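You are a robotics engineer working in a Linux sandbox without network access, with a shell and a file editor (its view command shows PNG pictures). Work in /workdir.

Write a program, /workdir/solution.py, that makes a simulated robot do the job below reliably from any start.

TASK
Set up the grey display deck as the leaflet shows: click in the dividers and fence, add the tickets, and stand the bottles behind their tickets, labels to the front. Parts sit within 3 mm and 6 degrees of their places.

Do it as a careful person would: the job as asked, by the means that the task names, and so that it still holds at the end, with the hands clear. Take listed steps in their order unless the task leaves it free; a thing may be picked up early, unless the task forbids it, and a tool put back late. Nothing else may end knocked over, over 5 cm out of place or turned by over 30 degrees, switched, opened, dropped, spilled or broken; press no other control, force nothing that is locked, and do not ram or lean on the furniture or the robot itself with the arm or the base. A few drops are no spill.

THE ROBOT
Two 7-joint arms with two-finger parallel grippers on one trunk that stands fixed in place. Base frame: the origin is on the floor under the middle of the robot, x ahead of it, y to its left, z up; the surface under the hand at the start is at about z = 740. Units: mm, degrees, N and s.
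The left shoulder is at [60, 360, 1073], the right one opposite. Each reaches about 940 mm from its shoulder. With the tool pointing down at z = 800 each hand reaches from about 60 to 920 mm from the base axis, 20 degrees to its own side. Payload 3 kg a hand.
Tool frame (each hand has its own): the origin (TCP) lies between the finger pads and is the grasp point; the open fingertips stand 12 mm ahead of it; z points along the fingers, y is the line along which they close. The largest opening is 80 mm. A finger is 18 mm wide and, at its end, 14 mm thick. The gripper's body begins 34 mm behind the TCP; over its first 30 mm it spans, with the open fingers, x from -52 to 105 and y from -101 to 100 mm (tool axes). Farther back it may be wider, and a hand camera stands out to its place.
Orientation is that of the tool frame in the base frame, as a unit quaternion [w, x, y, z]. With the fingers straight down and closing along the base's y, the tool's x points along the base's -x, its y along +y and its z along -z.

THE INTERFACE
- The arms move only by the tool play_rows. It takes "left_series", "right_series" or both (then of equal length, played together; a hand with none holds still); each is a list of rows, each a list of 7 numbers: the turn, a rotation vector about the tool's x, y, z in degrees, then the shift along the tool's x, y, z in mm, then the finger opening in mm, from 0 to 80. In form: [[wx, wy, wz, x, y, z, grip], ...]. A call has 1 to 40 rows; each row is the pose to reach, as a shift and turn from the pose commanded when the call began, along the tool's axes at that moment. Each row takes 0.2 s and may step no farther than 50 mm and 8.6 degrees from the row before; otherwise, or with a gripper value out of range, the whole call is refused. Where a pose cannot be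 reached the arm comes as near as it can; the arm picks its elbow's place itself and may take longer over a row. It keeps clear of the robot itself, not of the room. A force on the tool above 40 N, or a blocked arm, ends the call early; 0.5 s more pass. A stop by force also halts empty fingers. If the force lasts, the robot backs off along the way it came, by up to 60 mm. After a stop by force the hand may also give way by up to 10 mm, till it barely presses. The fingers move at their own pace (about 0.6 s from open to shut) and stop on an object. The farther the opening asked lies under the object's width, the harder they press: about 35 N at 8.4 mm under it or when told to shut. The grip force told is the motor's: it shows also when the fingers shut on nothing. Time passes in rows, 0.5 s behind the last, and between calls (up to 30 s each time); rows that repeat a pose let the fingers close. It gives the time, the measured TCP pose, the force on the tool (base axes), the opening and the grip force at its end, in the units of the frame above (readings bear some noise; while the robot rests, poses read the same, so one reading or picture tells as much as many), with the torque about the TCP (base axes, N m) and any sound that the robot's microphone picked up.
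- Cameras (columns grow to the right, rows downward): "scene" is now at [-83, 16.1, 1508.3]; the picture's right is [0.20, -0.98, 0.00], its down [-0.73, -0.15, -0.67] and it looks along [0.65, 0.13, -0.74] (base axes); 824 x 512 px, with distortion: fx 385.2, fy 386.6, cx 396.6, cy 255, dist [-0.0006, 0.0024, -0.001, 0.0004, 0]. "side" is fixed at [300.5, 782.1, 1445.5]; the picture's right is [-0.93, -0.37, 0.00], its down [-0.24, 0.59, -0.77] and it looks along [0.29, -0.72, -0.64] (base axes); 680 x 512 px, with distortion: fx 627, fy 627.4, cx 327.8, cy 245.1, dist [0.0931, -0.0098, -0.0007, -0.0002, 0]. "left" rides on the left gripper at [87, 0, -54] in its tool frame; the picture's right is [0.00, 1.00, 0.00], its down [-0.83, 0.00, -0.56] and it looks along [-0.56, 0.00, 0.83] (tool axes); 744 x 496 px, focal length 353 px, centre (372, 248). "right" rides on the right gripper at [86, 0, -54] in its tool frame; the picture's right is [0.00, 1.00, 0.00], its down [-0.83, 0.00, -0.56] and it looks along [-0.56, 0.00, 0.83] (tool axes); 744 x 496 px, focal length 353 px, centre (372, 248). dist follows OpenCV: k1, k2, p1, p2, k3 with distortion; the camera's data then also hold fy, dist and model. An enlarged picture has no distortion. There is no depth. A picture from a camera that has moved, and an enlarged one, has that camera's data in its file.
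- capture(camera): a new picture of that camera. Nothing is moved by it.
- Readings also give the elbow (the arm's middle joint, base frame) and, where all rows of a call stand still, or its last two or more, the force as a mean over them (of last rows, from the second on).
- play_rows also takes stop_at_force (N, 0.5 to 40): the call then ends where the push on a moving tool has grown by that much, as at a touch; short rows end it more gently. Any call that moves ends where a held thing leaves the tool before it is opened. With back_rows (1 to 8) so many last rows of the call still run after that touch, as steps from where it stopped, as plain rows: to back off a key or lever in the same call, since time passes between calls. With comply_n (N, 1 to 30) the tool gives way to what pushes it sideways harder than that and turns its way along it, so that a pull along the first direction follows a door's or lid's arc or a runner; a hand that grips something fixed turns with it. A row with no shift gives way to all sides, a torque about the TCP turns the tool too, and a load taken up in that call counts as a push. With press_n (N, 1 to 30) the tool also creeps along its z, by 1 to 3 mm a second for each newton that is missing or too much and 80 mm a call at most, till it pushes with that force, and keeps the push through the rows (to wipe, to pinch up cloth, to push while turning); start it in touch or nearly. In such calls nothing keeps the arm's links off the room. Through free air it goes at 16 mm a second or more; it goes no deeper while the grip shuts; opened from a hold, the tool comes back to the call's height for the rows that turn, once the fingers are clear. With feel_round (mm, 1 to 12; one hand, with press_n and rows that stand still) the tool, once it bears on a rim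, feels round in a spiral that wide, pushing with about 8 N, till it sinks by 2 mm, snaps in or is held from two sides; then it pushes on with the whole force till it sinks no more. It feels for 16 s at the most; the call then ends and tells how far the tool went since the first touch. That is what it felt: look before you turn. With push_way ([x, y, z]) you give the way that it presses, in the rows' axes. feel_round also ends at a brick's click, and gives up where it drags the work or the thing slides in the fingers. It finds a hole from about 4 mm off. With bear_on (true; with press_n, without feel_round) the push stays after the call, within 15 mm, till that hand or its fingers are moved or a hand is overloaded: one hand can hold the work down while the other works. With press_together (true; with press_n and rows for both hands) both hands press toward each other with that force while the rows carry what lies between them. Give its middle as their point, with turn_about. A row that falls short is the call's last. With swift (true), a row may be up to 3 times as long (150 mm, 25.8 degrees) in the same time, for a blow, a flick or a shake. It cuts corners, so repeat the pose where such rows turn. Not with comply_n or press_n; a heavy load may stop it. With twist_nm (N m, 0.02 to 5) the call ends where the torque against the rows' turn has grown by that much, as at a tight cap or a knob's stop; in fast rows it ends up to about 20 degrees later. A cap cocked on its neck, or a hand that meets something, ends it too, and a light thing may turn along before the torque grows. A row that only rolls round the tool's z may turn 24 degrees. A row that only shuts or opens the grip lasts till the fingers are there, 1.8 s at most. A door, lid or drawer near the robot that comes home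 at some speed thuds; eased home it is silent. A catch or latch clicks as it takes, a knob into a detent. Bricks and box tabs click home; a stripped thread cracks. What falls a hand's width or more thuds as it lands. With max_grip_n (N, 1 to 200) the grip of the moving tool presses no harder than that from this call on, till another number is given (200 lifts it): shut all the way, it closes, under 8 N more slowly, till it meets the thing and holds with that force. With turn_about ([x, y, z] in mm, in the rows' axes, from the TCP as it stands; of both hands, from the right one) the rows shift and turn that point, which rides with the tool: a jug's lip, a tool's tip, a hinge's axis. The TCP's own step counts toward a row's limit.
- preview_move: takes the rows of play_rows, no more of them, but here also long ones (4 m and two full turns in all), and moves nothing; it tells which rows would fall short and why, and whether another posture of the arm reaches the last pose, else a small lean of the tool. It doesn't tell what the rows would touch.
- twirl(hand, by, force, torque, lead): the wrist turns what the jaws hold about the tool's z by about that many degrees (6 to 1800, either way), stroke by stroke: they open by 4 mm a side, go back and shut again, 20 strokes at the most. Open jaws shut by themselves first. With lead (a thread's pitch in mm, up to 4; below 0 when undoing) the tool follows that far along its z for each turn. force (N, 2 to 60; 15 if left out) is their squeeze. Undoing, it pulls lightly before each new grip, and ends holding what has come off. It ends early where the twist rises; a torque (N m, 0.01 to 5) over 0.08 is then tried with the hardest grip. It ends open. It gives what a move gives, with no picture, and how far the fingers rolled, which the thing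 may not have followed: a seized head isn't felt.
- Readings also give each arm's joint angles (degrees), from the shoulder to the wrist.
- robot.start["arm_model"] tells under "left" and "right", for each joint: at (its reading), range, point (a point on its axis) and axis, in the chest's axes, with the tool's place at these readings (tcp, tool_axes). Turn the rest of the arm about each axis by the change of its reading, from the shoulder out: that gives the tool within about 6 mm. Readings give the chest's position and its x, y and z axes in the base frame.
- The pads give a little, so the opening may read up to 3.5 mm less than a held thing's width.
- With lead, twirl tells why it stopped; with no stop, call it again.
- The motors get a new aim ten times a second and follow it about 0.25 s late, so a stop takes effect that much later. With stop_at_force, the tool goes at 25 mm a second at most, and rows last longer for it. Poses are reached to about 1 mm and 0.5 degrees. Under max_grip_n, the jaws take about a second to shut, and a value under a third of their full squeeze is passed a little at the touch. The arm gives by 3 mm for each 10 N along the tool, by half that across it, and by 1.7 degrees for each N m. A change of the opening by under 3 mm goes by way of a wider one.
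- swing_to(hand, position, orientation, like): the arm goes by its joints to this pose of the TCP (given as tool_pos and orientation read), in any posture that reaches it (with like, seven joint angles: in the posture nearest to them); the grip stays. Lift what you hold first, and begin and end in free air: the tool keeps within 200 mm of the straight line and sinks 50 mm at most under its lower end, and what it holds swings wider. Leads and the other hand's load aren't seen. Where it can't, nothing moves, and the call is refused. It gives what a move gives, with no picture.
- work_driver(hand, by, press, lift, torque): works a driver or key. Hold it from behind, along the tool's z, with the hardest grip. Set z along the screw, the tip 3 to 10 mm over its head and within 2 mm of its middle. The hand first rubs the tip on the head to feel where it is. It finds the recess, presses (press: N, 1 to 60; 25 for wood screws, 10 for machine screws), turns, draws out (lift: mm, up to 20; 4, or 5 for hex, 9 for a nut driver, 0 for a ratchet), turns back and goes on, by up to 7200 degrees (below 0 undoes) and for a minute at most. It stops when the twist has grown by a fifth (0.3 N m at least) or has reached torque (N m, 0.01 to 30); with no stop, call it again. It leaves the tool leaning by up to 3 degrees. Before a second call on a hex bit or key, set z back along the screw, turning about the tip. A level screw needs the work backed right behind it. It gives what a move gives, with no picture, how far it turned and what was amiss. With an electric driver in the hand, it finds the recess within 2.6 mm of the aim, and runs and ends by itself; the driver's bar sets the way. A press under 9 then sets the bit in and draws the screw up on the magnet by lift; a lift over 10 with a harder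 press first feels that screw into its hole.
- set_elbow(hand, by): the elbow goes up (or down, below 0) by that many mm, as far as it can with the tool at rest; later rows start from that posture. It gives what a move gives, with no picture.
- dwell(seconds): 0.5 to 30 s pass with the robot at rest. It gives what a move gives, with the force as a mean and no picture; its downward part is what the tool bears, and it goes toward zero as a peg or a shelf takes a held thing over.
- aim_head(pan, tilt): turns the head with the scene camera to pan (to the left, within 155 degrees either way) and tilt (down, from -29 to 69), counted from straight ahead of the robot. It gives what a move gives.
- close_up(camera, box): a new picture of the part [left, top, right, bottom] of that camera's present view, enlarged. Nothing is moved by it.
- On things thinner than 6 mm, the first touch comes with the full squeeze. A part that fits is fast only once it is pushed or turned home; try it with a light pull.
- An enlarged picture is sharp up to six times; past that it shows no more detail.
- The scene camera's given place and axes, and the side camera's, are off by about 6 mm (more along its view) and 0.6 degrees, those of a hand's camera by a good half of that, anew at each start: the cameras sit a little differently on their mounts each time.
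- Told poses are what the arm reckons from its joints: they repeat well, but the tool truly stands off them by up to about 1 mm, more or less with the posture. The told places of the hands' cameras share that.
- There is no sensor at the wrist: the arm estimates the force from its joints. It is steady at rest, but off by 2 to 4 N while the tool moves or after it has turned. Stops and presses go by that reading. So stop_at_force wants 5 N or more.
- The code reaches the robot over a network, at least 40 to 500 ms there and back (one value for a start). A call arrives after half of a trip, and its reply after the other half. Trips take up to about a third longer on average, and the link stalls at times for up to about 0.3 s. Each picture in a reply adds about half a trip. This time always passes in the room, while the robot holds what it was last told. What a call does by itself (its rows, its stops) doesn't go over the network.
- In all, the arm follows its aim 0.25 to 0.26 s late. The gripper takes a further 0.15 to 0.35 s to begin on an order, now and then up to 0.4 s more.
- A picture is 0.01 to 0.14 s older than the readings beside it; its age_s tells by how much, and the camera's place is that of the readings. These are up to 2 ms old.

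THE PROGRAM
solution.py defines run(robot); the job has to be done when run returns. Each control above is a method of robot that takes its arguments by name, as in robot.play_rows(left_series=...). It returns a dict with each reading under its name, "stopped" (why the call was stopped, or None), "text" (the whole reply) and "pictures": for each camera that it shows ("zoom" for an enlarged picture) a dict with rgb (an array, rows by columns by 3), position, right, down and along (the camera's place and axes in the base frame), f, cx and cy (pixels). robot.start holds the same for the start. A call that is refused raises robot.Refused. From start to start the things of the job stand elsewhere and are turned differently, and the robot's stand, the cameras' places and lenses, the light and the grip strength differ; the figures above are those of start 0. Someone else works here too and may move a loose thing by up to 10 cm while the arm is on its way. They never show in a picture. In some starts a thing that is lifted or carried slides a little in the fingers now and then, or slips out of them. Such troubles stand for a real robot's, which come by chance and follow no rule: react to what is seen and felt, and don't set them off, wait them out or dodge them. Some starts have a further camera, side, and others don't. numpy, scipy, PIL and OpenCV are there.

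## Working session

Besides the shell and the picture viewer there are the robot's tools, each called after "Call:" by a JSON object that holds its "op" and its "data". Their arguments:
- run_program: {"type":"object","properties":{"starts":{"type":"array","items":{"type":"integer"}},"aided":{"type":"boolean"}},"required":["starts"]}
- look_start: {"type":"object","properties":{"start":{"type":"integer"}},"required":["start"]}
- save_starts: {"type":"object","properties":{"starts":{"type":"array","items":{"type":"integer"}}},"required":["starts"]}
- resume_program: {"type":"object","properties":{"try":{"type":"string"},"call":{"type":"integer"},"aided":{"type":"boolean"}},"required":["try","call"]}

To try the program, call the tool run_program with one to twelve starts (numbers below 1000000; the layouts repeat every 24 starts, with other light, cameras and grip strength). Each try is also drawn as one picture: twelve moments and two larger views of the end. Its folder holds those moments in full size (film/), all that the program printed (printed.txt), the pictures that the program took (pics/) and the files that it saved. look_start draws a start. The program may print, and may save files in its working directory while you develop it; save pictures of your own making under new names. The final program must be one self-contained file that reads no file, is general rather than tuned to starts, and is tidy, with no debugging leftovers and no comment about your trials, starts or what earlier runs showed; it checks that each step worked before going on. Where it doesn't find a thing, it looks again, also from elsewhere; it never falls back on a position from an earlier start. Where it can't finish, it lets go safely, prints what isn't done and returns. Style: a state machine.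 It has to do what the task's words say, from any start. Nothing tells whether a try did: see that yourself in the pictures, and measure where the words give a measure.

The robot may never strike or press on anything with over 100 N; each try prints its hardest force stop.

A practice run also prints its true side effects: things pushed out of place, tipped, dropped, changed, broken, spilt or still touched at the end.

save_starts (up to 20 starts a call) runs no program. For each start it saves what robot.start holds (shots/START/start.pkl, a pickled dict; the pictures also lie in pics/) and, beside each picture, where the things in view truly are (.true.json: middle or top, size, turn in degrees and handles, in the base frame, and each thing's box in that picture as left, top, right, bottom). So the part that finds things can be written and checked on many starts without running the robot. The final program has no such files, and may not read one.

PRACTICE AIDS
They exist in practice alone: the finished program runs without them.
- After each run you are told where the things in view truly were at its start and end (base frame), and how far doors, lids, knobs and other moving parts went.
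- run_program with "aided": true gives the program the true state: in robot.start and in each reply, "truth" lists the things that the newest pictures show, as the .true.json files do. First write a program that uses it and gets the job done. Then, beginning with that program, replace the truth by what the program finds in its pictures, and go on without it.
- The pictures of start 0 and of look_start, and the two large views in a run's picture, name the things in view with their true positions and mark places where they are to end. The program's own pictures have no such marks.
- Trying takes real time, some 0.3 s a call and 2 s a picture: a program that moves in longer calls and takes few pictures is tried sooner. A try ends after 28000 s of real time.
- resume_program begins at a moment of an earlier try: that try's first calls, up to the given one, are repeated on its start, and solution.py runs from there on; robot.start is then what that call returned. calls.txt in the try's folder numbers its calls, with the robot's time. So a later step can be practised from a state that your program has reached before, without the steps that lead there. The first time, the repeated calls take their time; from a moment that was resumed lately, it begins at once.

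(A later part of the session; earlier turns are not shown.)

Call:
{"op": "run_program", "data": {"starts": [300,301,302,303,304,305]}}

```text
start 300: the program ran to its end; ended at 789 s after 439 calls; force stops 0; side effects: none; picture: runs/038_start300/film.png
truly, at the start (base frame, mm): pine price ticket middle [522.0, 9.0, 759.0], turned -63.0 degrees; small pine disinfectant bottle middle [600.0, 184.0, 762.0], turned -84.0 degrees; small pine disinfectant bottle middle [620.0, 351.0, 763.0], turned -97.0 degrees; whitener price ticket middle [563.0, -114.0, 759.0], turned -150.0 degrees; small fabric whitener bottle middle [626.0, 264.0, 762.0], turned -91.0 degrees; small fabric whitener bottle middle [448.0, -127.0, 762.0], turned -164.0 degrees; rose price ticket middle [510.0, 99.0, 759.0], turned -80.0 degrees; small rose floor cleaner bottle middle [857.0, 316.0, 763.0], turned 157.0 degrees; small rose floor cleaner bottle middle [755.0, 185.0, 811.0], turned 40.0 degrees; lane divider middle [721.0, -169.0, 769.0], turned -85.0 degrees; lane divider middle [624.0, -238.0, 769.0], turned -92.0 degrees; front fence middle [769.0, -302.0, 756.0], turned 6.0 degrees; shelf display leaflet middle [916.0, -24.0, 873.0], turned -94.0 degrees
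truly, at the end (base frame, mm): pine price ticket middle [601.0, 71.0, 769.0], turned -90.0 degrees; small pine disinfectant bottle middle [729.0, 71.0, 829.0], turned -91.0 degrees; small pine disinfectant bottle middle [672.0, 71.0, 829.0], turned -89.0 degrees; whitener price ticket middle [601.0, 0.0, 769.0], turned -90.0 degrees; small fabric whitener bottle middle [729.0, 0.0, 829.0], turned -90.0 degrees; small fabric whitener bottle middle [672.0, 1.0, 829.0], turned -89.0 degrees; rose price ticket middle [601.0, -70.0, 769.0], turned -90.0 degrees; small rose floor cleaner bottle middle [672.0, -70.0, 829.0], turned -90.0 degrees; small rose floor cleaner bottle middle [729.0, -70.0, 829.0], turned -90.0 degrees; lane divider middle [705.0, -35.0, 779.0], turned -90.0 degrees; lane divider middle [704.0, 36.0, 779.0], turned -90.0 degrees; front fence middle [630.0, 0.0, 766.0], turned 90.0 degrees; offer peg middle [560.0, 508.0, 752.0], turned 90.0 degrees; drink mix name block middle [560.0, 595.0, 756.0], turned -85.0 degrees; offer peg middle [620.0, 508.0, 752.0], turned 90.0 degrees; pine name block middle [632.0, 595.0, 756.0], turned -88.0 degrees
The display is set up.

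start 301: the program ran to its end; ended at 923 s after 486 calls; force stops 0; side effects: none; picture: runs/038_start301/film.png
truly, at the start (base frame, mm): pine price ticket middle [569.0, 82.0, 759.0], turned -77.0 degrees; small pine disinfectant bottle middle [681.0, 193.0, 762.0], turned -89.0 degrees; small pine disinfectant bottle middle [669.0, 380.0, 763.0], turned -87.0 degrees; whitener price ticket middle [545.0, -46.0, 759.0], turned 26.0 degrees; small fabric whitener bottle middle [670.0, 276.0, 762.0], turned -95.0 degrees; small fabric whitener bottle middle [487.0, -166.0, 762.0], turned 156.0 degrees; rose price ticket middle [535.0, 13.0, 759.0], turned 75.0 degrees; small rose floor cleaner bottle middle [820.0, 309.0, 763.0], turned 174.0 degrees; small rose floor cleaner bottle middle [805.0, 185.0, 811.0], turned 40.0 degrees; lane divider middle [760.0, -157.0, 769.0], turned -92.0 degrees; lane divider middle [620.0, -193.0, 769.0], turned -119.0 degrees; front fence middle [728.0, -267.0, 756.0], turned 3.0 degrees; thumb nut middle [730.0, 443.0, 747.0], turned 90.0 degrees; offer peg middle [610.0, 508.0, 752.0], turned 90.0 degrees; offer peg middle [670.0, 508.0, 752.0], turned 90.0 degrees; thumb nut middle [760.0, 505.0, 747.0], turned 90.0 degrees
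truly, at the end (base frame, mm): pine price ticket middle [651.0, 71.0, 769.0], turned -90.0 degrees; small pine disinfectant bottle middle [723.0, 72.0, 829.0], turned -89.0 degrees; small pine disinfectant bottle middle [780.0, 71.0, 829.0], turned -90.0 degrees; whitener price ticket middle [651.0, 0.0, 769.0], turned -90.0 degrees; small fabric whitener bottle middle [722.0, 0.0, 829.0], turned -90.0 degrees; small fabric whitener bottle middle [778.0, 1.0, 829.0], turned -89.0 degrees; rose price ticket middle [651.0, -71.0, 769.0], turned -90.0 degrees; small rose floor cleaner bottle middle [722.0, -71.0, 829.0], turned -88.0 degrees; small rose floor cleaner bottle middle [778.0, -71.0, 829.0], turned -92.0 degrees; lane divider middle [755.0, -35.0, 779.0], turned -90.0 degrees; lane divider middle [754.0, 36.0, 779.0], turned -90.0 degrees; front fence middle [680.0, 0.0, 766.0], turned 90.0 degrees; offer peg middle [610.0, 508.0, 752.0], turned 90.0 degrees; drink mix name block middle [610.0, 595.0, 756.0], turned -85.0 degrees
The display is set up.

start 302: the program ran to its end; ended at 886 s after 515 calls; force stops 0; side effects: none; picture: runs/038_start302/film.png
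truly, at the start (base frame, mm): pine price ticket middle [591.0, 59.0, 759.0], turned 35.0 degrees; small pine disinfectant bottle middle [727.0, 231.0, 762.0], turned -88.0 degrees; small pine disinfectant bottle middle [739.0, 422.0, 763.0], turned -84.0 degrees; whitener price ticket middle [631.0, 110.0, 759.0], turned -164.0 degrees; small fabric whitener bottle middle [639.0, 331.0, 762.0], turned -92.0 degrees; small fabric whitener bottle middle [611.0, -176.0, 762.0], turned -171.0 degrees; rose price ticket middle [636.0, 152.0, 759.0], turned -172.0 degrees; small rose floor cleaner bottle middle [885.0, 386.0, 763.0], turned 172.0 degrees; small rose floor cleaner bottle middle [851.0, 248.0, 811.0], turned 41.0 degrees; lane divider middle [805.0, -115.0, 769.0], turned -85.0 degrees; lane divider middle [805.0, -184.0, 769.0], turned -106.0 degrees; front fence middle [853.0, -264.0, 756.0], turned -22.0 degrees; offer peg middle [660.0, 558.0, 752.0], turned 90.0 degrees
truly, at the end (base frame, mm): pine price ticket middle [701.0, 121.0, 769.0], turned -90.0 degrees; small pine disinfectant bottle middle [773.0, 122.0, 829.0], turned -90.0 degrees; small pine disinfectant bottle middle [830.0, 121.0, 829.0], turned -90.0 degrees; whitener price ticket middle [701.0, 50.0, 769.0], turned -90.0 degrees; small fabric whitener bottle middle [829.0, 50.0, 829.0], turned -89.0 degrees; small fabric whitener bottle middle [773.0, 50.0, 829.0], turned -91.0 degrees; rose price ticket middle [701.0, -21.0, 769.0], turned -90.0 degrees; small rose floor cleaner bottle middle [773.0, -20.0, 829.0], turned -89.0 degrees; small rose floor cleaner bottle middle [829.0, -20.0, 829.0], turned -90.0 degrees; lane divider middle [805.0, 15.0, 779.0], turned -90.0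 degrees; lane divider middle [805.0, 85.0, 779.0], turned -90.0 degrees; front fence middle [730.0, 50.0, 766.0], turned 90.0 degrees
The display is set up.

start 303: the program ran to its end; ended at 864 s after 478 calls; force stops 0; side effects: none; picture: runs/038_start303/film.png
truly, at the start (base frame, mm): pine price ticket middle [554.0, 48.0, 759.0], turned -71.0 degrees; small pine disinfectant bottle middle [614.0, 240.0, 762.0], turned -94.0 degrees; small pine disinfectant bottle middle [548.0, 412.0, 763.0], turned -107.0 degrees; whitener price ticket middle [559.0, -102.0, 759.0], turned -101.0 degrees; small fabric whitener bottle middle [626.0, 314.0, 762.0], turned -91.0 degrees; small fabric whitener bottle middle [461.0, -56.0, 762.0], turned 149.0 degrees; rose price ticket middle [516.0, 90.0, 759.0], turned -89.0 degrees; small rose floor cleaner bottle middle [805.0, 369.0, 763.0], turned -174.0 degrees; small rose floor cleaner bottle middle [755.0, 235.0, 811.0], turned 40.0 degrees; lane divider middle [691.0, -123.0, 769.0], turned -111.0 degrees; lane divider middle [722.0, -188.0, 769.0], turned -95.0 degrees; front fence middle [763.0, -253.0, 756.0], turned -19.0 degrees; shelf display leaflet middle [913.0, 58.0, 873.0], turned -92.0 degrees
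truly, at the end (base frame, mm): pine price ticket middle [601.0, 121.0, 769.0], turned -90.0 degrees; small pine disinfectant bottle middle [673.0, 122.0, 829.0], turned -90.0 degrees; small pine disinfectant bottle middle [729.0, 121.0, 829.0], turned -91.0 degrees; whitener price ticket middle [601.0, 50.0, 769.0], turned -90.0 degrees; small fabric whitener bottle middle [673.0, 50.0, 829.0], turned -89.0 degrees; small fabric whitener bottle middle [728.0, 52.0, 829.0], turned -90.0 degrees; rose price ticket middle [601.0, -20.0, 769.0], turned -90.0 degrees; small rose floor cleaner bottle middle [671.0, -20.0, 829.0], turned -91.0 degrees; small rose floor cleaner bottle middle [729.0, -20.0, 829.0], turned -90.0 degrees; lane divider middle [704.0, 15.0, 779.0], turned -90.0 degrees; lane divider middle [704.0, 86.0, 779.0], turned -90.0 degrees; front fence middle [630.0, 50.0, 766.0], turned 90.0 degrees; offer peg middle [560.0, 558.0, 752.0], turned 90.0 degrees; drink mix name block middle [560.0, 645.0, 756.0], turned -85.0 degrees; offer peg middle [620.0, 558.0, 752.0], turned 90.0 degrees
The display is set up.

start 304: the program ran to its end; ended at 954 s after 476 calls; force stops 0; side effects: none; picture: runs/038_start304/film.png
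truly, at the start (base frame, mm): pine price ticket middle [519.0, 59.0, 759.0], turned 6.0 degrees; small pine disinfectant bottle middle [602.0, 233.0, 762.0], turned -97.0 degrees; small pine disinfectant bottle middle [602.0, 417.0, 763.0], turned -91.0 degrees; whitener price ticket middle [557.0, 5.0, 759.0], turned -106.0 degrees; small fabric whitener bottle middle [626.0, 327.0, 762.0], turned -93.0 degrees; small fabric whitener bottle middle [453.0, -67.0, 762.0], turned 157.0 degrees; rose price ticket middle [525.0, 148.0, 759.0], turned -106.0 degrees; small rose floor cleaner bottle middle [865.0, 360.0, 763.0], turned -164.0 degrees; small rose floor cleaner bottle middle [751.0, 244.0, 811.0], turned 55.0 degrees; lane divider middle [605.0, -109.0, 769.0], turned -113.0 degrees; lane divider middle [717.0, -202.0, 769.0], turned -85.0 degrees; front fence middle [654.0, -252.0, 756.0], turned 7.0 degrees; offer peg middle [560.0, 558.0, 752.0], turned 90.0 degrees; thumb nut middle [680.0, 493.0, 747.0], turned 90.0 degrees; offer peg middle [620.0, 558.0, 752.0], turned 90.0 degrees; thumb nut middle [710.0, 555.0, 747.0], turned 90.0 degrees
truly, at the end (base frame, mm): pine price ticket middle [601.0, 121.0, 769.0], turned -90.0 degrees; small pine disinfectant bottle middle [730.0, 121.0, 829.0], turned -89.0 degrees; small pine disinfectant bottle middle [673.0, 121.0, 829.0], turned -89.0 degrees; whitener price ticket middle [601.0, 50.0, 769.0], turned -90.0 degrees; small fabric whitener bottle middle [729.0, 50.0, 829.0], turned -90.0 degrees; small fabric whitener bottle middle [671.0, 51.0, 829.0], turned -90.0 degrees; rose price ticket middle [601.0, -20.0, 769.0], turned -90.0 degrees; small rose floor cleaner bottle middle [672.0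, -20.0, 829.0], turned -90.0 degrees; small rose floor cleaner bottle middle [729.0, -19.0, 829.0], turned -89.0 degrees; lane divider middle [704.0, 86.0, 779.0], turned -90.0 degrees; lane divider middle [704.0, 15.0, 779.0], turned -90.0 degrees; front fence middle [630.0, 50.0, 766.0], turned 90.0 degrees; offer peg middle [560.0, 558.0, 752.0], turned 90.0 degrees; drink mix name block middle [560.0, 645.0, 756.0], turned -85.0 degrees; offer peg middle [620.0, 558.0, 752.0], turned 90.0 degrees
The display is set up.

start 305: the program ran to its end; ended at 875 s after 501 calls; force stops 0; side effects: none; picture: runs/038_start305/film.png
truly, at the start (base frame, mm): pine price ticket middle [529.0, 88.0, 759.0], turned -103.0 degrees; small pine disinfectant bottle middle [587.0, 281.0, 762.0], turned -91.0 degrees; small pine disinfectant bottle middle [525.0, 448.0, 763.0], turned -92.0 degrees; whitener price ticket middle [481.0, 142.0, 759.0], turned -59.0 degrees; small fabric whitener bottle middle [625.0, 364.0, 762.0], turned -91.0 degrees; small fabric whitener bottle middle [457.0, -29.0, 762.0], turned -178.0 degrees; rose price ticket middle [530.0, 182.0, 759.0], turned -112.0 degrees; small rose floor cleaner bottle middle [768.0, 426.0, 763.0], turned 175.0 degrees; small rose floor cleaner bottle middle [730.0, 282.0, 811.0], turned -68.0 degrees; lane divider middle [634.0, -39.0, 769.0], turned -89.0 degrees; lane divider middle [594.0, -156.0, 769.0], turned -90.0 degrees; front fence middle [784.0, -169.0, 756.0], turned -3.0 degrees; thumb nut middle [680.0, 543.0, 747.0], turned 90.0 degrees; offer peg middle [560.0, 608.0, 752.0], turned 90.0 degrees; offer peg middle [620.0, 608.0, 752.0], turned 90.0 degrees;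 thumb nut middle [710.0, 605.0, 747.0], turned 90.0 degrees
truly, at the end (base frame, mm): pine price ticket middle [601.0, 171.0, 769.0], turned -90.0 degrees; small pine disinfectant bottle middle [728.0, 171.0, 829.0], turned -89.0 degrees; small pine disinfectant bottle middle [672.0, 172.0, 829.0], turned -89.0 degrees; whitener price ticket middle [601.0, 100.0, 769.0], turned -90.0 degrees; small fabric whitener bottle middle [673.0, 99.0, 829.0], turned -90.0 degrees; small fabric whitener bottle middle [729.0, 100.0, 829.0], turned -89.0 degrees; rose price ticket middle [601.0, 29.0, 769.0], turned -90.0 degrees; small rose floor cleaner bottle middle [672.0, 30.0, 829.0], turned -89.0 degrees; small rose floor cleaner bottle middle [729.0, 30.0, 829.0], turned -90.0 degrees; lane divider middle [704.0, 136.0, 779.0], turned -90.0 degrees; lane divider middle [704.0, 65.0, 779.0], turned -90.0 degrees; front fence middle [630.0, 100.0, 766.0], turned 90.0 degrees; offer peg middle [560.0, 608.0, 752.0], turned 90.0 degrees; drink mix name block middle [560.0, 695.0, 756.0], turned -85.0 degrees; offer peg middle [620.0, 608.0, 752.0], turned 90.0 degrees
The display is set up.
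Troubles on the way: the pine bottle is not where it was.
```

Call:
{"op": "run_program", "data": {"starts": [306,307,308,309,310,311]}}

```text
start 306: the program ran to its end; ended at 1470 s after 746 calls; force stops 0; side effects: none; picture: runs/039_start306/film.png
truly, at the start (base frame, mm): pine price ticket middle [560.0, 28.0, 759.0], turned -175.0 degrees; small pine disinfectant bottle middle [620.0, 231.0, 762.0], turned -90.0 degrees; small pine disinfectant bottle middle [646.0, 422.0, 763.0], turned -82.0 degrees; whitener price ticket middle [490.0, 29.0, 759.0], turned -83.0 degrees; small fabric whitener bottle middle [617.0, 319.0, 762.0], turned -88.0 degrees; small fabric whitener bottle middle [537.0, -202.0, 762.0], turned 154.0 degrees; rose price ticket middle [518.0, 141.0, 759.0], turned -106.0 degrees; small rose floor cleaner bottle middle [820.0, 366.0, 763.0], turned -172.0 degrees; small rose floor cleaner bottle middle [755.0, 235.0, 811.0], turned 40.0 degrees; lane divider middle [691.0, -137.0, 769.0], turned -91.0 degrees; lane divider middle [675.0, -196.0, 769.0], turned -85.0 degrees; front fence middle [770.0, -244.0, 756.0], turned 5.0 degrees; thumb nut middle [680.0, 493.0, 747.0], turned 90.0 degrees; offer peg middle [560.0, 558.0, 752.0], turned 90.0 degrees; offer peg middle [620.0, 558.0, 752.0], turned 90.0 degrees
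truly, at the end (base frame, mm): pine price ticket middle [601.0, 121.0, 769.0], turned -90.0 degrees; small pine disinfectant bottle middle [672.0, 121.0, 829.0], turned -90.0 degrees; small pine disinfectant bottle middle [729.0, 121.0, 829.0], turned -91.0 degrees; whitener price ticket middle [601.0, 50.0, 769.0], turned -90.0 degrees; small fabric whitener bottle middle [729.0, 51.0, 829.0], turned -89.0 degrees; small fabric whitener bottle middle [671.0, 50.0, 829.0], turned -90.0 degrees; rose price ticket middle [601.0, -20.0, 769.0], turned -90.0 degrees; small rose floor cleaner bottle middle [672.0, -20.0, 829.0], turned -90.0 degrees; small rose floor cleaner bottle middle [729.0, -20.0, 829.0], turned -90.0 degrees; lane divider middle [704.0, 86.0, 779.0], turned -90.0 degrees; lane divider middle [704.0, 15.0, 779.0], turned -90.0 degrees; front fence middle [630.0, 50.0, 767.0], turned 90.0 degrees; offer peg middle [560.0, 558.0, 752.0], turned 90.0 degrees; drink mix name block middle [560.0, 645.0, 756.0], turned -85.0 degrees; offer peg middle [620.0, 558.0, 752.0], turned 90.0 degrees
The display is set up.
Troubles on the way: the divider slipped out of the fingers; the right arm was stopped: stopped in row 2 (right hand): the held thing left the tool; the commanded pose is now the measured one; there is no way to take the whitener ticket; the fingertips did not come to rest on the whitener ticket; the fingertips did not come to rest on the whitener ticket; the whitener ticket is not where it was; there is no way to take the whitener ticket; the fingertips did not come to rest on the whitener ticket; the right arm was stopped: stopped in row 20 (right hand): the held thing left the tool; the commanded pose is now the measured one; the whitener ticket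 slipped out of the fingers; the right arm was stopped: stopped (right hand): the held thing left the tool; the commanded pose is now the measured one.

start 307: the program ran to its end; ended at 865 s after 502 calls; force stops 0; side effects: none; picture: runs/039_start307/film.png
truly, at the start (base frame, mm): pine price ticket middle [523.0, 128.0, 759.0], turned -46.0 degrees; small pine disinfectant bottle middle [631.0, 342.0, 762.0], turned -89.0 degrees; small pine disinfectant bottle middle [644.0, 516.0, 763.0], turned -83.0 degrees; whitener price ticket middle [512.0, 45.0, 759.0], turned -123.0 degrees; small fabric whitener bottle middle [556.0, 415.0, 762.0], turned -91.0 degrees; small fabric whitener bottle middle [518.0, -95.0, 762.0], turned 177.0 degrees; rose price ticket middle [515.0, 311.0, 759.0], turned 59.0 degrees; small rose floor cleaner bottle middle [788.0, 465.0, 763.0], turned -180.0 degrees; small rose floor cleaner bottle middle [755.0, 335.0, 811.0], turned 40.0 degrees; lane divider middle [664.0, -38.0, 769.0], turned -90.0 degrees; lane divider middle [758.0, -98.0, 769.0], turned -102.0 degrees; front fence middle [701.0, -172.0, 756.0], turned -10.0 degrees; offer peg middle [560.0, 658.0, 752.0], turned 90.0 degrees
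truly, at the end (base frame, mm): pine price ticket middle [601.0, 220.0, 769.0], turned -90.0 degrees; small pine disinfectant bottle middle [673.0, 221.0, 829.0], turned -89.0 degrees; small pine disinfectant bottle middle [728.0, 221.0, 829.0], turned -90.0 degrees; whitener price ticket middle [601.0, 150.0, 769.0], turned -90.0 degrees; small fabric whitener bottle middle [672.0, 150.0, 829.0], turned -90.0 degrees; small fabric whitener bottle middle [728.0, 150.0, 829.0], turned -88.0 degrees; rose price ticket middle [601.0, 79.0, 769.0], turned -90.0 degrees; small rose floor cleaner bottle middle [673.0, 78.0, 829.0], turned -90.0 degrees; small rose floor cleaner bottle middle [730.0, 79.0, 829.0], turned -91.0 degrees; lane divider middle [705.0, 185.0, 779.0], turned -90.0 degrees; lane divider middle [705.0, 115.0, 779.0], turned -90.0 degrees; front fence middle [630.0, 150.0, 766.0], turned 90.0 degrees; offer peg middle [560.0, 658.0, 752.0], turned 90.0 degrees
The display is set up.
Troubles on the way: the left arm was stopped: stopped in row 13 (left hand): the held thing left the tool; the commanded pose is now the measured one.

start 308: the program ran to its end; ended at 922 s after 534 calls; force stops 0; side effects: none; picture: runs/039_start308/film.png
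truly, at the start (base frame, mm): pine price ticket middle [507.0, 148.0, 759.0], turned -104.0 degrees; small pine disinfectant bottle middle [634.0, 281.0, 762.0], turned -91.0 degrees; small pine disinfectant bottle middle [565.0, 455.0, 763.0], turned -82.0 degrees; whitener price ticket middle [499.0, 81.0, 759.0], turned 8.0 degrees; small fabric whitener bottle middle [625.0, 364.0, 762.0], turned -91.0 degrees; small fabric whitener bottle middle [531.0, -101.0, 762.0], turned -178.0 degrees; rose price ticket middle [508.0, 226.0, 759.0], turned 3.0 degrees; small rose floor cleaner bottle middle [850.0, 425.0, 763.0], turned 168.0 degrees; small rose floor cleaner bottle middle [756.0, 304.0, 811.0], turned 34.0 degrees; lane divider middle [670.0, -64.0, 769.0], turned -110.0 degrees; lane divider middle [709.0, -128.0, 769.0], turned -76.0 degrees; front fence middle [716.0, -225.0, 756.0], turned 11.0 degrees
truly, at the end (base frame, mm): pine price ticket middle [601.0, 171.0, 769.0], turned -90.0 degrees; small pine disinfectant bottle middle [673.0, 171.0, 829.0], turned -89.0 degrees; small pine disinfectant bottle middle [729.0, 171.0, 829.0], turned -89.0 degrees; whitener price ticket middle [601.0, 101.0, 769.0], turned -90.0 degrees; small fabric whitener bottle middle [672.0, 101.0, 829.0], turned -90.0 degrees; small fabric whitener bottle middle [729.0, 100.0, 829.0], turned -90.0 degrees; rose price ticket middle [601.0, 30.0, 769.0], turned -90.0 degrees; small rose floor cleaner bottle middle [672.0, 29.0, 829.0], turned -91.0 degrees; small rose floor cleaner bottle middle [729.0, 29.0, 829.0], turned -91.0 degrees; lane divider middle [704.0, 136.0, 779.0], turned -90.0 degrees; lane divider middle [704.0, 65.0, 779.0], turned -90.0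 degrees; front fence middle [630.0, 100.0, 766.0], turned 90.0 degrees; offer peg middle [560.0, 608.0, 752.0], turned 90.0 degrees; drink mix name block middle [560.0, 695.0, 756.0], turned -85.0 degrees; offer peg middle [620.0, 608.0, 752.0], turned 90.0 degrees
The display is set up.
Troubles on the way: the divider slipped out of the fingers; the left arm was stopped: stopped in row 3 (left hand): the held thing left the tool; the commanded pose is now the measured one; the pine bottle slipped out of the fingers.

start 309: the program ran to its end; ended at 883 s after 474 calls; force stops 0; side effects: none; picture: runs/039_start309/film.png
truly, at the start (base frame, mm): pine price ticket middle [557.0, 115.0, 759.0], turned -36.0 degrees; small pine disinfectant bottle middle [613.0, 264.0, 762.0], turned -87.0 degrees; small pine disinfectant bottle middle [624.0, 471.0, 763.0], turned -91.0 degrees; whitener price ticket middle [509.0, 41.0, 759.0], turned 127.0 degrees; small fabric whitener bottle middle [632.0, 358.0, 762.0], turned -97.0 degrees; small fabric whitener bottle middle [494.0, -129.0, 762.0], turned 171.0 degrees; rose price ticket middle [516.0, 191.0, 759.0], turned -92.0 degrees; small rose floor cleaner bottle middle [870.0, 410.0, 763.0], turned -179.0 degrees; small rose floor cleaner bottle middle [750.0, 269.0, 811.0], turned 50.0 degrees; lane divider middle [634.0, -84.0, 769.0], turned -86.0 degrees; lane divider middle [719.0, -124.0, 769.0], turned -84.0 degrees; front fence middle [681.0, -223.0, 756.0], turned 31.0 degrees; thumb nut middle [680.0, 543.0, 747.0], turned 90.0 degrees; offer peg middle [560.0, 608.0, 752.0], turned 90.0 degrees; offer peg middle [620.0, 608.0, 752.0], turned 90.0 degrees; thumb nut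 middle [710.0, 605.0, 747.0], turned 90.0 degrees
truly, at the end (base frame, mm): pine price ticket middle [601.0, 170.0, 769.0], turned -90.0 degrees; small pine disinfectant bottle middle [730.0, 171.0, 829.0], turned -91.0 degrees; small pine disinfectant bottle middle [673.0, 171.0, 829.0], turned -89.0 degrees; whitener price ticket middle [601.0, 100.0, 769.0], turned -90.0 degrees; small fabric whitener bottle middle [729.0, 100.0, 829.0], turned -91.0 degrees; small fabric whitener bottle middle [673.0, 99.0, 829.0], turned -89.0 degrees; rose price ticket middle [601.0, 30.0, 769.0], turned -90.0 degrees; small rose floor cleaner bottle middle [672.0, 30.0, 829.0], turned -90.0 degrees; small rose floor cleaner bottle middle [729.0, 29.0, 829.0], turned -91.0 degrees; lane divider middle [705.0, 65.0, 779.0], turned -90.0 degrees; lane divider middle [705.0, 135.0, 779.0], turned -90.0 degrees; front fence middle [630.0, 100.0, 766.0], turned 90.0 degrees; offer peg middle [560.0, 608.0, 752.0], turned 90.0 degrees; drink mix name block middle [560.0, 695.0, 756.0], turned -85.0 degrees; offer peg middle [620.0, 608.0, 752.0], turned 90.0 degrees
The display is set up.

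start 310: the program ran to its end; ended at 910 s after 500 calls; force stops 0; side effects: none; picture: runs/039_start310/film.png
truly, at the start (base frame, mm): pine price ticket middle [516.0, 57.0, 759.0], turned -81.0 degrees; small pine disinfectant bottle middle [573.0, 177.0, 762.0], turned -81.0 degrees; small pine disinfectant bottle middle [613.0, 363.0, 763.0], turned -73.0 degrees; whitener price ticket middle [550.0, -129.0, 759.0], turned -107.0 degrees; small fabric whitener bottle middle [626.0, 264.0, 762.0], turned -91.0 degrees; small fabric whitener bottle middle [474.0, -150.0, 762.0], turned 179.0 degrees; rose price ticket middle [551.0, 82.0, 759.0], turned -91.0 degrees; small rose floor cleaner bottle middle [783.0, 312.0, 763.0], turned 177.0 degrees; small rose floor cleaner bottle middle [755.0, 185.0, 811.0], turned 40.0 degrees; lane divider middle [641.0, -166.0, 769.0], turned -108.0 degrees; lane divider middle [675.0, -222.0, 769.0], turned -93.0 degrees; front fence middle [792.0, -308.0, 756.0], turned -33.0 degrees; thumb nut middle [680.0, 443.0, 747.0], turned 90.0 degrees; offer peg middle [620.0, 508.0, 752.0], turned 90.0 degrees; offer peg middle [560.0, 508.0, 752.0], turned 90.0 degrees; thumb nut middle [710.0, 505.0, 747.0], turned 90.0 degrees
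truly, at the end (base frame, mm): pine price ticket middle [601.0, 71.0, 769.0], turned -90.0 degrees; small pine disinfectant bottle middle [729.0, 71.0, 829.0], turned -90.0 degrees; small pine disinfectant bottle middle [673.0, 71.0, 829.0], turned -89.0 degrees; whitener price ticket middle [601.0, 0.0, 769.0], turned -90.0 degrees; small fabric whitener bottle middle [730.0, 1.0, 829.0], turned -91.0 degrees; small fabric whitener bottle middle [672.0, 1.0, 829.0], turned -90.0 degrees; rose price ticket middle [601.0, -70.0, 769.0], turned -90.0 degrees; small rose floor cleaner bottle middle [672.0, -69.0, 829.0], turned -90.0 degrees; small rose floor cleaner bottle middle [730.0, -71.0, 829.0], turned -90.0 degrees; lane divider middle [705.0, -35.0, 779.0], turned -90.0 degrees; lane divider middle [704.0, 36.0, 779.0], turned -90.0 degrees; front fence middle [630.0, 0.0, 766.0], turned 90.0 degrees; offer peg middle [560.0, 508.0, 752.0], turned 90.0 degrees; drink mix name block middle [560.0, 595.0, 756.0], turned -85.0 degrees; offer peg middle [620.0, 508.0, 752.0], turned 90.0 degrees; pine name block middle [632.0, 595.0, 756.0], turned -88.0 degrees
The display is set up.

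start 311: the program ran to its end; ended at 944 s after 528 calls; force stops 0; side effects: none; picture: runs/039_start311/film.png
truly, at the start (base frame, mm): pine price ticket middle [509.0, 35.0, 759.0], turned -113.0 degrees; small pine disinfectant bottle middle [526.0, 219.0, 762.0], turned -89.0 degrees; small pine disinfectant bottle middle [539.0, 419.0, 763.0], turned -75.0 degrees; whitener price ticket middle [538.0, -61.0, 759.0], turned -91.0 degrees; small fabric whitener bottle middle [613.0, 313.0, 762.0], turned -96.0 degrees; small fabric whitener bottle middle [517.0, -178.0, 762.0], turned 178.0 degrees; rose price ticket middle [519.0, 104.0, 759.0], turned -108.0 degrees; small rose floor cleaner bottle middle [746.0, 362.0, 763.0], turned 169.0 degrees; small rose floor cleaner bottle middle [746.0, 234.0, 811.0], turned 40.0 degrees; lane divider middle [638.0, -108.0, 769.0], turned -72.0 degrees; lane divider middle [619.0, -191.0, 769.0], turned -56.0 degrees; front fence middle [737.0, -261.0, 756.0], turned -4.0 degrees
truly, at the end (base frame, mm): pine price ticket middle [601.0, 121.0, 769.0], turned -90.0 degrees; small pine disinfectant bottle middle [730.0, 121.0, 829.0], turned -89.0 degrees; small pine disinfectant bottle middle [673.0, 120.0, 829.0], turned -90.0 degrees; whitener price ticket middle [601.0, 50.0, 769.0], turned -90.0 degrees; small fabric whitener bottle middle [671.0, 50.0, 829.0], turned -90.0 degrees; small fabric whitener bottle middle [729.0, 51.0, 829.0], turned -89.0 degrees; rose price ticket middle [601.0, -21.0, 769.0], turned -90.0 degrees; small rose floor cleaner bottle middle [671.0, -19.0, 829.0], turned -89.0 degrees; small rose floor cleaner bottle middle [729.0, -21.0, 829.0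], turned -90.0 degrees; lane divider middle [704.0, 15.0, 779.0], turned -90.0 degrees; lane divider middle [704.0, 86.0, 779.0], turned -90.0 degrees; front fence middle [630.0, 50.0, 766.0], turned 90.0 degrees; offer peg middle [560.0, 558.0, 752.0], turned 90.0 degrees; drink mix name block middle [560.0, 645.0, 756.0], turned -85.0 degrees; offer peg middle [620.0, 558.0, 752.0], turned 90.0 degrees
The display is set up.
```

View /workdir/runs/039_start306/film.png

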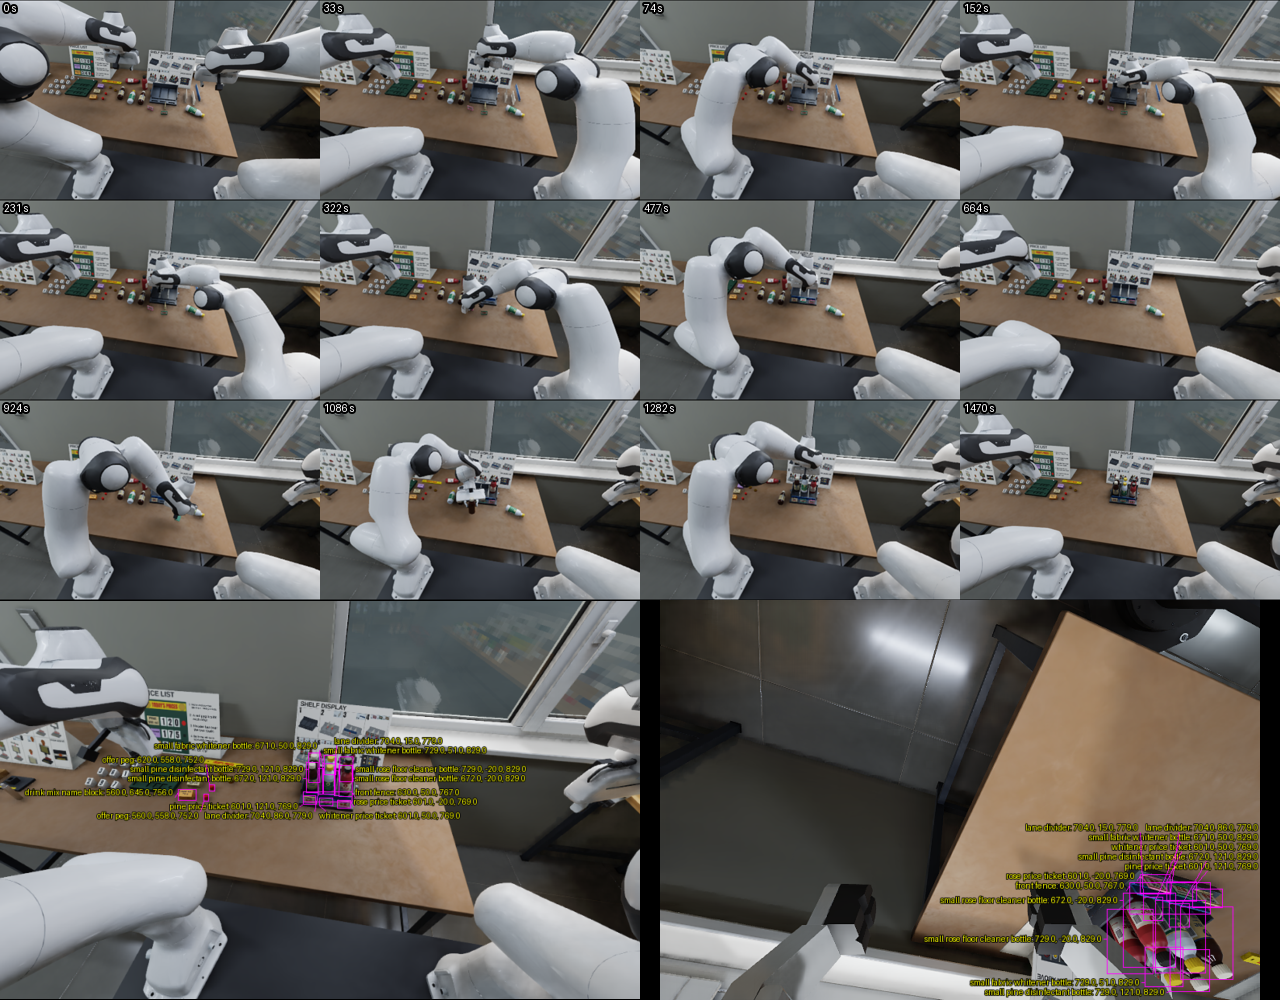

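```bash
cd /workdir; ls runs/039_start306; ls runs/039_start306/pics | wc -l; ls runs/039_start306/pics | tail -3; grep -n -v "play_rows$\|capture$\|close_up$\|swing_to$" runs/039_start306/calls.txt | head -20; cat tmp/dev.py | head -150
```

```text
calls.txt
film
film.png
pics
printed.txt
solution.py
436
799_left.png
801_zoom.json
801_zoom.png


# ---- development harness (not part of the final program) ----
import os, pickle, time, traceback
KINDS = {k.name: k for k in [DIVIDER_KIND, FENCE_KIND, *TICKET_KINDS.values(), *BOTTLE_KINDS.values()]}


Pose.six = lambda self: np.r_[self.p, turn_vector(self.R)]
Step.failures = 0


class OutOfTime(Exception):
    pass


class Logged:
    def __init__(self, robot, count=0):
        self.began = time.time()
        self.robot, self.start, self.Refused, self.count = robot, robot.start, robot.Refused, count
        self.file, self.t, self.pics = open("trace.txt", "w"), robot.start["time_s"], 0
        self.truth, self.truths = [], {}
        self.cpu = time.process_time()

    def __getattr__(self, name):
        def call(**kw):
            cpu = time.process_time() - self.cpu
            if time.time() - self.began > 2100:
                raise OutOfTime()
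            self.count += 1
            try:
                r = getattr(self.robot, name)(**kw)
            except self.Refused as e:
                self.file.write(f"{self.count} {name} REFUSED {e}\n")
                self.cpu = time.process_time()
                raise
            side = "left" if "left_series" in kw else "right" if "right_series" in kw else kw.get("hand")
            self.t = r.get("time_s", self.t)
            if r.get("truth") and r.get("pictures"):
                self.truth = [t for t in getattr(self, "truth", []) if self.t - t["t"] < 1.5] + [dict(t, t=self.t) for t in r["truth"]]
                self.truths = getattr(self, "truths", {})
                self.truths[self.count] = r["truth"]
                pickle.dump(self.truths, open("truths.pkl", "wb"))
            line = f"{self.count} {self.t:.0f}s cpu{cpu:.1f} {name}"
            if side and f"{side}_tool_pos" in r:
                w, *xyz = r[f"{side}_orientation"]
                R = Rotation.from_quat([*xyz, w]).as_matrix()
                rows = kw.get(side + "_series", [])
                line += f" {side[0]} n{len(rows)} p{np.round(r[side + '_tool_pos'], 1)} z{np.round(R[:, 2] * 100).astype(int)} q{np.round(r[side + '_joint angles']).astype(int)} f{np.round(r[side + '_force']).astype(int)} gap {r[side + '_finger_gap']}"
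                line += " " + " ".join(f"{k}={v}" for k, v in kw.items() if k in ("stop_at_force", "press_n", "feel_round"))
                extra = [l for l in r["text"].split("\n") if not l.startswith(("left", "right", "time_s", "chest", "head pan", "stops so far")) and l.strip()]
                line += " | " + " ".join(extra)[:400]
            else:
                line += f" {kw.get('camera', '')}"
            self.file.write(line + "\n")
            self.file.flush()
            self.cpu = time.process_time()
            return r
        return call


def dump(job):
    w = job.world
    things = w.loose + w.placed
    state = dict(table=w.table, deck=w.deck.six(), leaflet=w.leaflet.six(), n_loose=len(w.loose),
                 things=[(t.kind.name, t.pose.p, t.pose.R, 1) for t in things], map=dict(w.map.__dict__),
                 mounts=[c.mount.error.six() for c in [job.head] + [a.camera for a in job.arms]],
                 head=(job.head.lens.told.p, job.head.lens.told.R),
                 opening=[a.opening for a in job.arms], missing=[k.name for k in job.missing],
                 lanes=[s.kind.name.split()[0] for s in job.steps[3:6]], step=job.steps.index(job.step) if job.step else None,
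                 steps=[(s.done, s.failures, things.index(s.thing) if s.thing in things else None) for s in job.steps],
                 readings={k: v for k, v in job.link.readings.items() if k != "pictures"})
    os.makedirs("states", exist_ok=True)
    pickle.dump(state, open(f"states/{job.link.robot.count}.pkl", "wb"))


def restore(job, state):
    w = job.world
    w.table, w.deck, w.leaflet = state["table"], Pose.of(state["deck"]), Pose.of(state["leaflet"])
    things = [Thing(KINDS[n], Pose(p, R)) for n, p, R, s in state["things"]]
    w.loose, w.placed = things[:state["n_loose"]], things[state["n_loose"]:]
    w.map = TableMap.__new__(TableMap)
    w.map.__dict__.update(state["map"])
    for c, e in zip([job.head] + [a.camera for a in job.arms], state["mounts"]):
        c.mount.error = Pose.of(e)
    for a, o in zip(job.arms, state["opening"]):
        a.opening = o
    job.missing = [KINDS[n] for n in state["missing"]]
    job.steps = leaflet_steps(state["lanes"])
    for s, (done, failures, i) in zip(job.steps, state["steps"]):
        s.done, s.failures, s.thing = done, failures, None if i is None else things[i]
    job.step = None if state["step"] is None else job.steps[state["step"]]


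def note(*a):
    robot = NOW[0]
    text = " ".join(str(x) for x in a)
    robot.file.write(f"    # {text}\n")
    LOG.write(f"{robot.count} {robot.t:.0f}s {text}\n")
    LOG.flush()


def TRUE(thing, pose):
    """truth minus estimate: centre (base axes), yaw; true tilt and estimated lean"""
    words = thing.kind.name.split()
    same = [t for t in getattr(NOW[0], "truth", []) if all(w in t["name"] for w in words) and "centre" in t]
    if not same:
        return ""
    c = middle(thing.shape, pose)
    t = min(same[::-1], key=lambda t: np.linalg.norm(t["centre"] - c))
    yaw = wrap(t["yaw"] - pose.yaw - (90 if thing.shape in (BOTTLE, DIVIDER) else 0), 180 if thing.shape is FENCE else 360)
    return f"TRUE d{np.array(t['centre']) - c} yaw {yaw:.0f} tilt {t['tilt']}/{pose.lean:.1f}"


def DESCRIBE(m):
    return " ".join(str(x) for x in (m.arm.side, "cost %.1f" % m.cost, "grasp", m.grasp.pose.p, m.grasp.width, "skew", m.grasp.skew, "tilt %.0f" % (180 - (m.thing.pose @ m.grasp.entry).lean), "to", m.target.p, "%.0f" % m.target.yaw, "relay" * bool(m.relay)))


NOW, LOG = [None], None


def run(robot):
    global LOG
    np.set_printoptions(suppress=True, precision=1, linewidth=150)
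    LOG = open("log.txt", "w")
    resumed = robot.start["time_s"] > 1
    path = open("/workdir/tmp/resume.txt").read().strip() if resumed else None
    NOW[0] = Logged(robot, int(os.path.basename(path)[:-4]) if resumed else 0)
    job = Job(NOW[0])
    choose = job.choose

    def choose_and_dump():
        dump(job)
        return choose()
    choose_and_dump.__name__ = "choose"
    job.choose = choose_and_dump
    t0 = time.time()
    try:
        if resumed:
            restore(job, pickle.load(open(path, "rb")))
            job.run(job.choose)
        else:
            job.run(job.find_deck)
    except OutOfTime:
        print("OUT OF REAL TIME")
    finally:
        note("END real %.0f s cpu %.0f s" % (time.time() - t0, time.process_time()))


def save_case(job, views, centre, path):
    w = job.world
```

```bash
cd /workdir && ls runs/039_start306/pics/*.png | xargs -n1 basename | tr '\n' ' ' | fold -w 200; echo; awk '{print $1, $2, $4}' runs/039_start306/calls.txt | sed -n '150,520p' | awk 'NR%10==0' | tr '\n' ';'; cat tmp/mont.py; cat runs/039_start306/pics/799_left.json | head -40; grep -h "pressed\|pushed" runs/03[345]*/log.txt | head -40
```

```text
000_left.png 000_right.png 000_scene.png 000_side.png 004_scene.png 005_zoom.png 007_zoom.png 011_right.png 013_right.png 016_right.png 018_right.png 022_right.png 025_right.png 030_left.png 032_left.
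png 035_left.png 037_left.png 041_left.png 045_left.png 057_zoom.png 058_zoom.png 062_right.png 064_right.png 070_right.png 071_zoom.png 076_right.png 077_zoom.png 087_right.png 088_zoom.png 091_right
.png 093_right.png 101_right.png 103_right.png 105_right.png 108_zoom.png 111_right.png 113_right.png 118_right.png 119_zoom.png 125_right.png 126_zoom.png 135_right.png 136_zoom.png 139_right.png 141
_right.png 146_right.png 147_zoom.png 152_right.png 153_zoom.png 163_right.png 164_zoom.png 166_right.png 168_right.png 174_right.png 175_zoom.png 178_right.png 179_zoom.png 193_right.png 194_zoom.png
 196_right.png 198_right.png 204_right.png 205_zoom.png 209_right.png 210_zoom.png 222_right.png 223_zoom.png 225_right.png 228_right.png 233_right.png 234_zoom.png 243_left.png 245_left.png 247_left.
png 249_zoom.png 253_left.png 255_left.png 262_left.png 264_left.png 266_left.png 268_zoom.png 272_left.png 274_left.png 280_left.png 282_left.png 285_left.png 288_zoom.png 292_left.png 294_left.png 2
96_left.png 298_zoom.png 302_left.png 304_left.png 310_left.png 312_left.png 314_left.png 318_zoom.png 321_left.png 323_left.png 329_left.png 332_left.png 334_left.png 336_zoom.png 338_right.png 340_r
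ight.png 348_left.png 350_left.png 352_left.png 355_zoom.png 358_left.png 361_left.png 363_left.png 366_zoom.png 369_left.png 371_left.png 378_left.png 380_left.png 382_left.png 385_zoom.png 388_right
.png 390_right.png 402_left.png 404_left.png 406_left.png 408_zoom.png 410_right.png 412_right.png 424_left.png 426_left.png 428_left.png 431_zoom.png 434_right.png 436_right.png 447_right.png 449_rig
ht.png 451_right.png 454_zoom.png 458_left.png 460_left.png 469_right.png 486_left.png 488_left.png 494_left.png 495_zoom.png 500_left.png 501_zoom.png 511_left.png 512_zoom.png 516_left.png 518_left.
png 523_left.png 524_zoom.png 528_left.png 529_zoom.png 536_left.png 537_zoom.png 540_left.png 542_left.png 558_left.png 560_left.png 565_left.png 566_zoom.png 568_left.png 569_zoom.png 577_left.png 5
78_zoom.png 589_left.png 590_zoom.png 593_left.png 595_left.png 609_left.png 611_left.png 616_left.png 617_zoom.png 621_left.png 622_zoom.png 630_left.png 631_zoom.png 643_left.png 644_zoom.png 648_ri
ght.png 650_right.png 664_left.png 666_left.png 672_left.png 673_zoom.png 677_left.png 678_zoom.png 684_left.png 685_zoom.png 696_left.png 697_zoom.png 699_left.png 701_left.png 717_left.png 720_left.
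png 725_left.png 726_zoom.png 730_left.png 731_zoom.png 737_left.png 738_zoom.png 740_left.png 742_left.png 758_left.png 760_left.png 766_left.png 767_zoom.png 771_left.png 772_zoom.png 780_left.png 7
81_zoom.png 792_left.png 793_zoom.png 795_left.png 797_left.png 799_left.png 801_zoom.png 
159 305.0 play_rows;169 320.4 play_rows;179 334.2 play_rows;189 348.6 play_rows;199 363.5 play_rows;209 383.4 swing_to;219 419.4 play_rows;229 445.9 play_rows;239 479.5 capture;249 505.9 capture;259 543.9 capture;269 574.9 play_rows;279 595.4 close_up;289 625.5 play_rows;299 655.5 play_rows;309 673.0 capture;319 701.2 capture;329 727.0 capture;339 749.2 capture;349 777.9 play_rows;359 798.9 play_rows;369 826.5 play_rows;379 844.9 capture;389 873.4 play_rows;399 892.7 swing_to;409 923.8 swing_to;419 939.5 play_rows;429 956.5 play_rows;439 977.9 play_rows;449 992.8 play_rows;459 1005.7 play_rows;469 1031.6 capture;479 1048.8 capture;489 1069.2 swing_to;499 1086.7 play_rows;509 1103.3 play_rows;519 1118.6 close_up;import sys,cv2,numpy as np
out,cols,scale=sys.argv[1],int(sys.argv[2]),float(sys.argv[3])
ims=[]
for f in sys.argv[4:]:
    im=cv2.imread(f); im=cv2.resize(im,(int(744*scale),int(496*scale)),interpolation=cv2.INTER_AREA)
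    cv2.putText(im,f.split('/')[-1][:-4],(4,14),0,0.5,(0,255,255),1); ims.append(im)
while len(ims)%cols: ims.append(np.zeros_like(ims[0]))
cv2.imwrite(out,np.vstack([np.hstack(ims[i:i+cols]) for i in range(0,len(ims),cols)]))
{"position": [551.7, -17.8, 1064.8], "right": [-0.5404, 0.8414, 0.0053], "down": [0.6965, 0.4437, 0.5639], "along": [0.4722, 0.3083, -0.8258], "f": 353.2, "cx": 372.0, "cy": 248.0, "age_s": 0.078}64 154s   pressed 0.4 [-15.9  -5.6  23.5] True
92 197s   pressed 0.5 [-6.6 -5.2 22.1] True
115 236s   pressed 0.1 [-12.8  -9.8  22.5] True
143 280s   pressed 0.6 [-5.1  1.9 21.2] False
147 288s   pushed -0.3 [-2.   2.  15.3] False
174 338s   pressed 0.2 [-5.8 -4.1 20.9] False
178 346s   pushed -0.7 [-3.1 -3.5 16.9] False
205 389s   pressed 0.0 [-9.6  1.7 21.4] False
209 398s   pushed -0.1 [-3.3  0.8 15.6] False
65 153s   pressed -0.2 [-9.   2.7 21.1] True
90 193s   pressed -0.7 [-11.8   3.1  21.5] True
115 238s   pressed 0.2 [-9.8 -6.8 21.6] True
142 282s   pressed -0.1 [-6.6  2.7 22.1] False
146 289s   pushed 0.4 [-0.3  2.1 13.6] False
172 328s   pressed -0.2 [-9.2  2.9 22.9] False
176 336s   pushed -0.0 [-3.6  0.4 15. ] False
201 376s   pressed 0.5 [-6.5  2.4 21.4] False
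205 383s   pushed -0.4 [-1.1  2.2 17.1] False
64 154s   pressed 0.4 [-8.7  3.6 21.4] True
92 208s   pressed 5.2 [-13.4  -8.9  22.7] True
117 247s   pressed -0.4 [-9.  -9.4 20.6] True
142 289s   pressed -0.5 [-6.8  4.7 22.4] False
146 297s   pushed -0.3 [-1.7  4.1 15.7] False
174 343s   pressed 0.8 [-8.3 -4.6 21.4] False
178 350s   pushed 0.3 [-3.2 -4.8 15.9] False
204 389s   pressed 0.1 [-6.6  0.8 21.2] False
208 397s   pushed -0.1 [-2.6  1.7 15.9] False
64 164s   pressed 2.6 [-19.8  -8.8  24.1] True
92 220s   pressed 1.3 [-9.4  5.3 22.4] True
116 267s   pressed -0.0 [-6.5 -4.9 21.7] True
143 316s   pressed 0.2 [-8.3  5.6 20.4] False
147 324s   pushed -0.5 [-1.9  2.3 15.6] False
169 366s   pressed 0.3 [-8.4  6.5 22. ] False
173 375s   pushed -0.7 [-2.1  3.  14.5] False
199 418s   pressed 0.1 [-5.9  4.1 22.5] False
203 426s   pushed -0.5 [-1.6  3.5 16.5] False
65 172s   pressed 0.6 [-8.4 -6.1 21.7] True
91 221s   pressed 2.4 [-11.9  -6.5  20.8] True
114 265s   pressed -0.3 [-16.4  -9.1  22.1] True
143 320s   pressed 0.4 [-9.5  6.5 23.3] False
```

```bash
cd /workdir && P=runs/039_start306/pics; python3 tmp/mont.py tmp/m306.png 4 0.55 $P/179_zoom.png $P/194_zoom.png $P/234_zoom.png $P/249_zoom.png $P/255_left.png $P/268_zoom.png $P/274_left.png $P/288_zoom.png $P/298_zoom.png $P/318_zoom.png $P/336_zoom.png $P/355_zoom.png $P/366_zoom.png $P/371_left.png $P/385_zoom.png $P/390_right.png $P/408_zoom.png $P/412_right.png $P/431_zoom.png $P/512_zoom.png
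```

```text
(no output)
```

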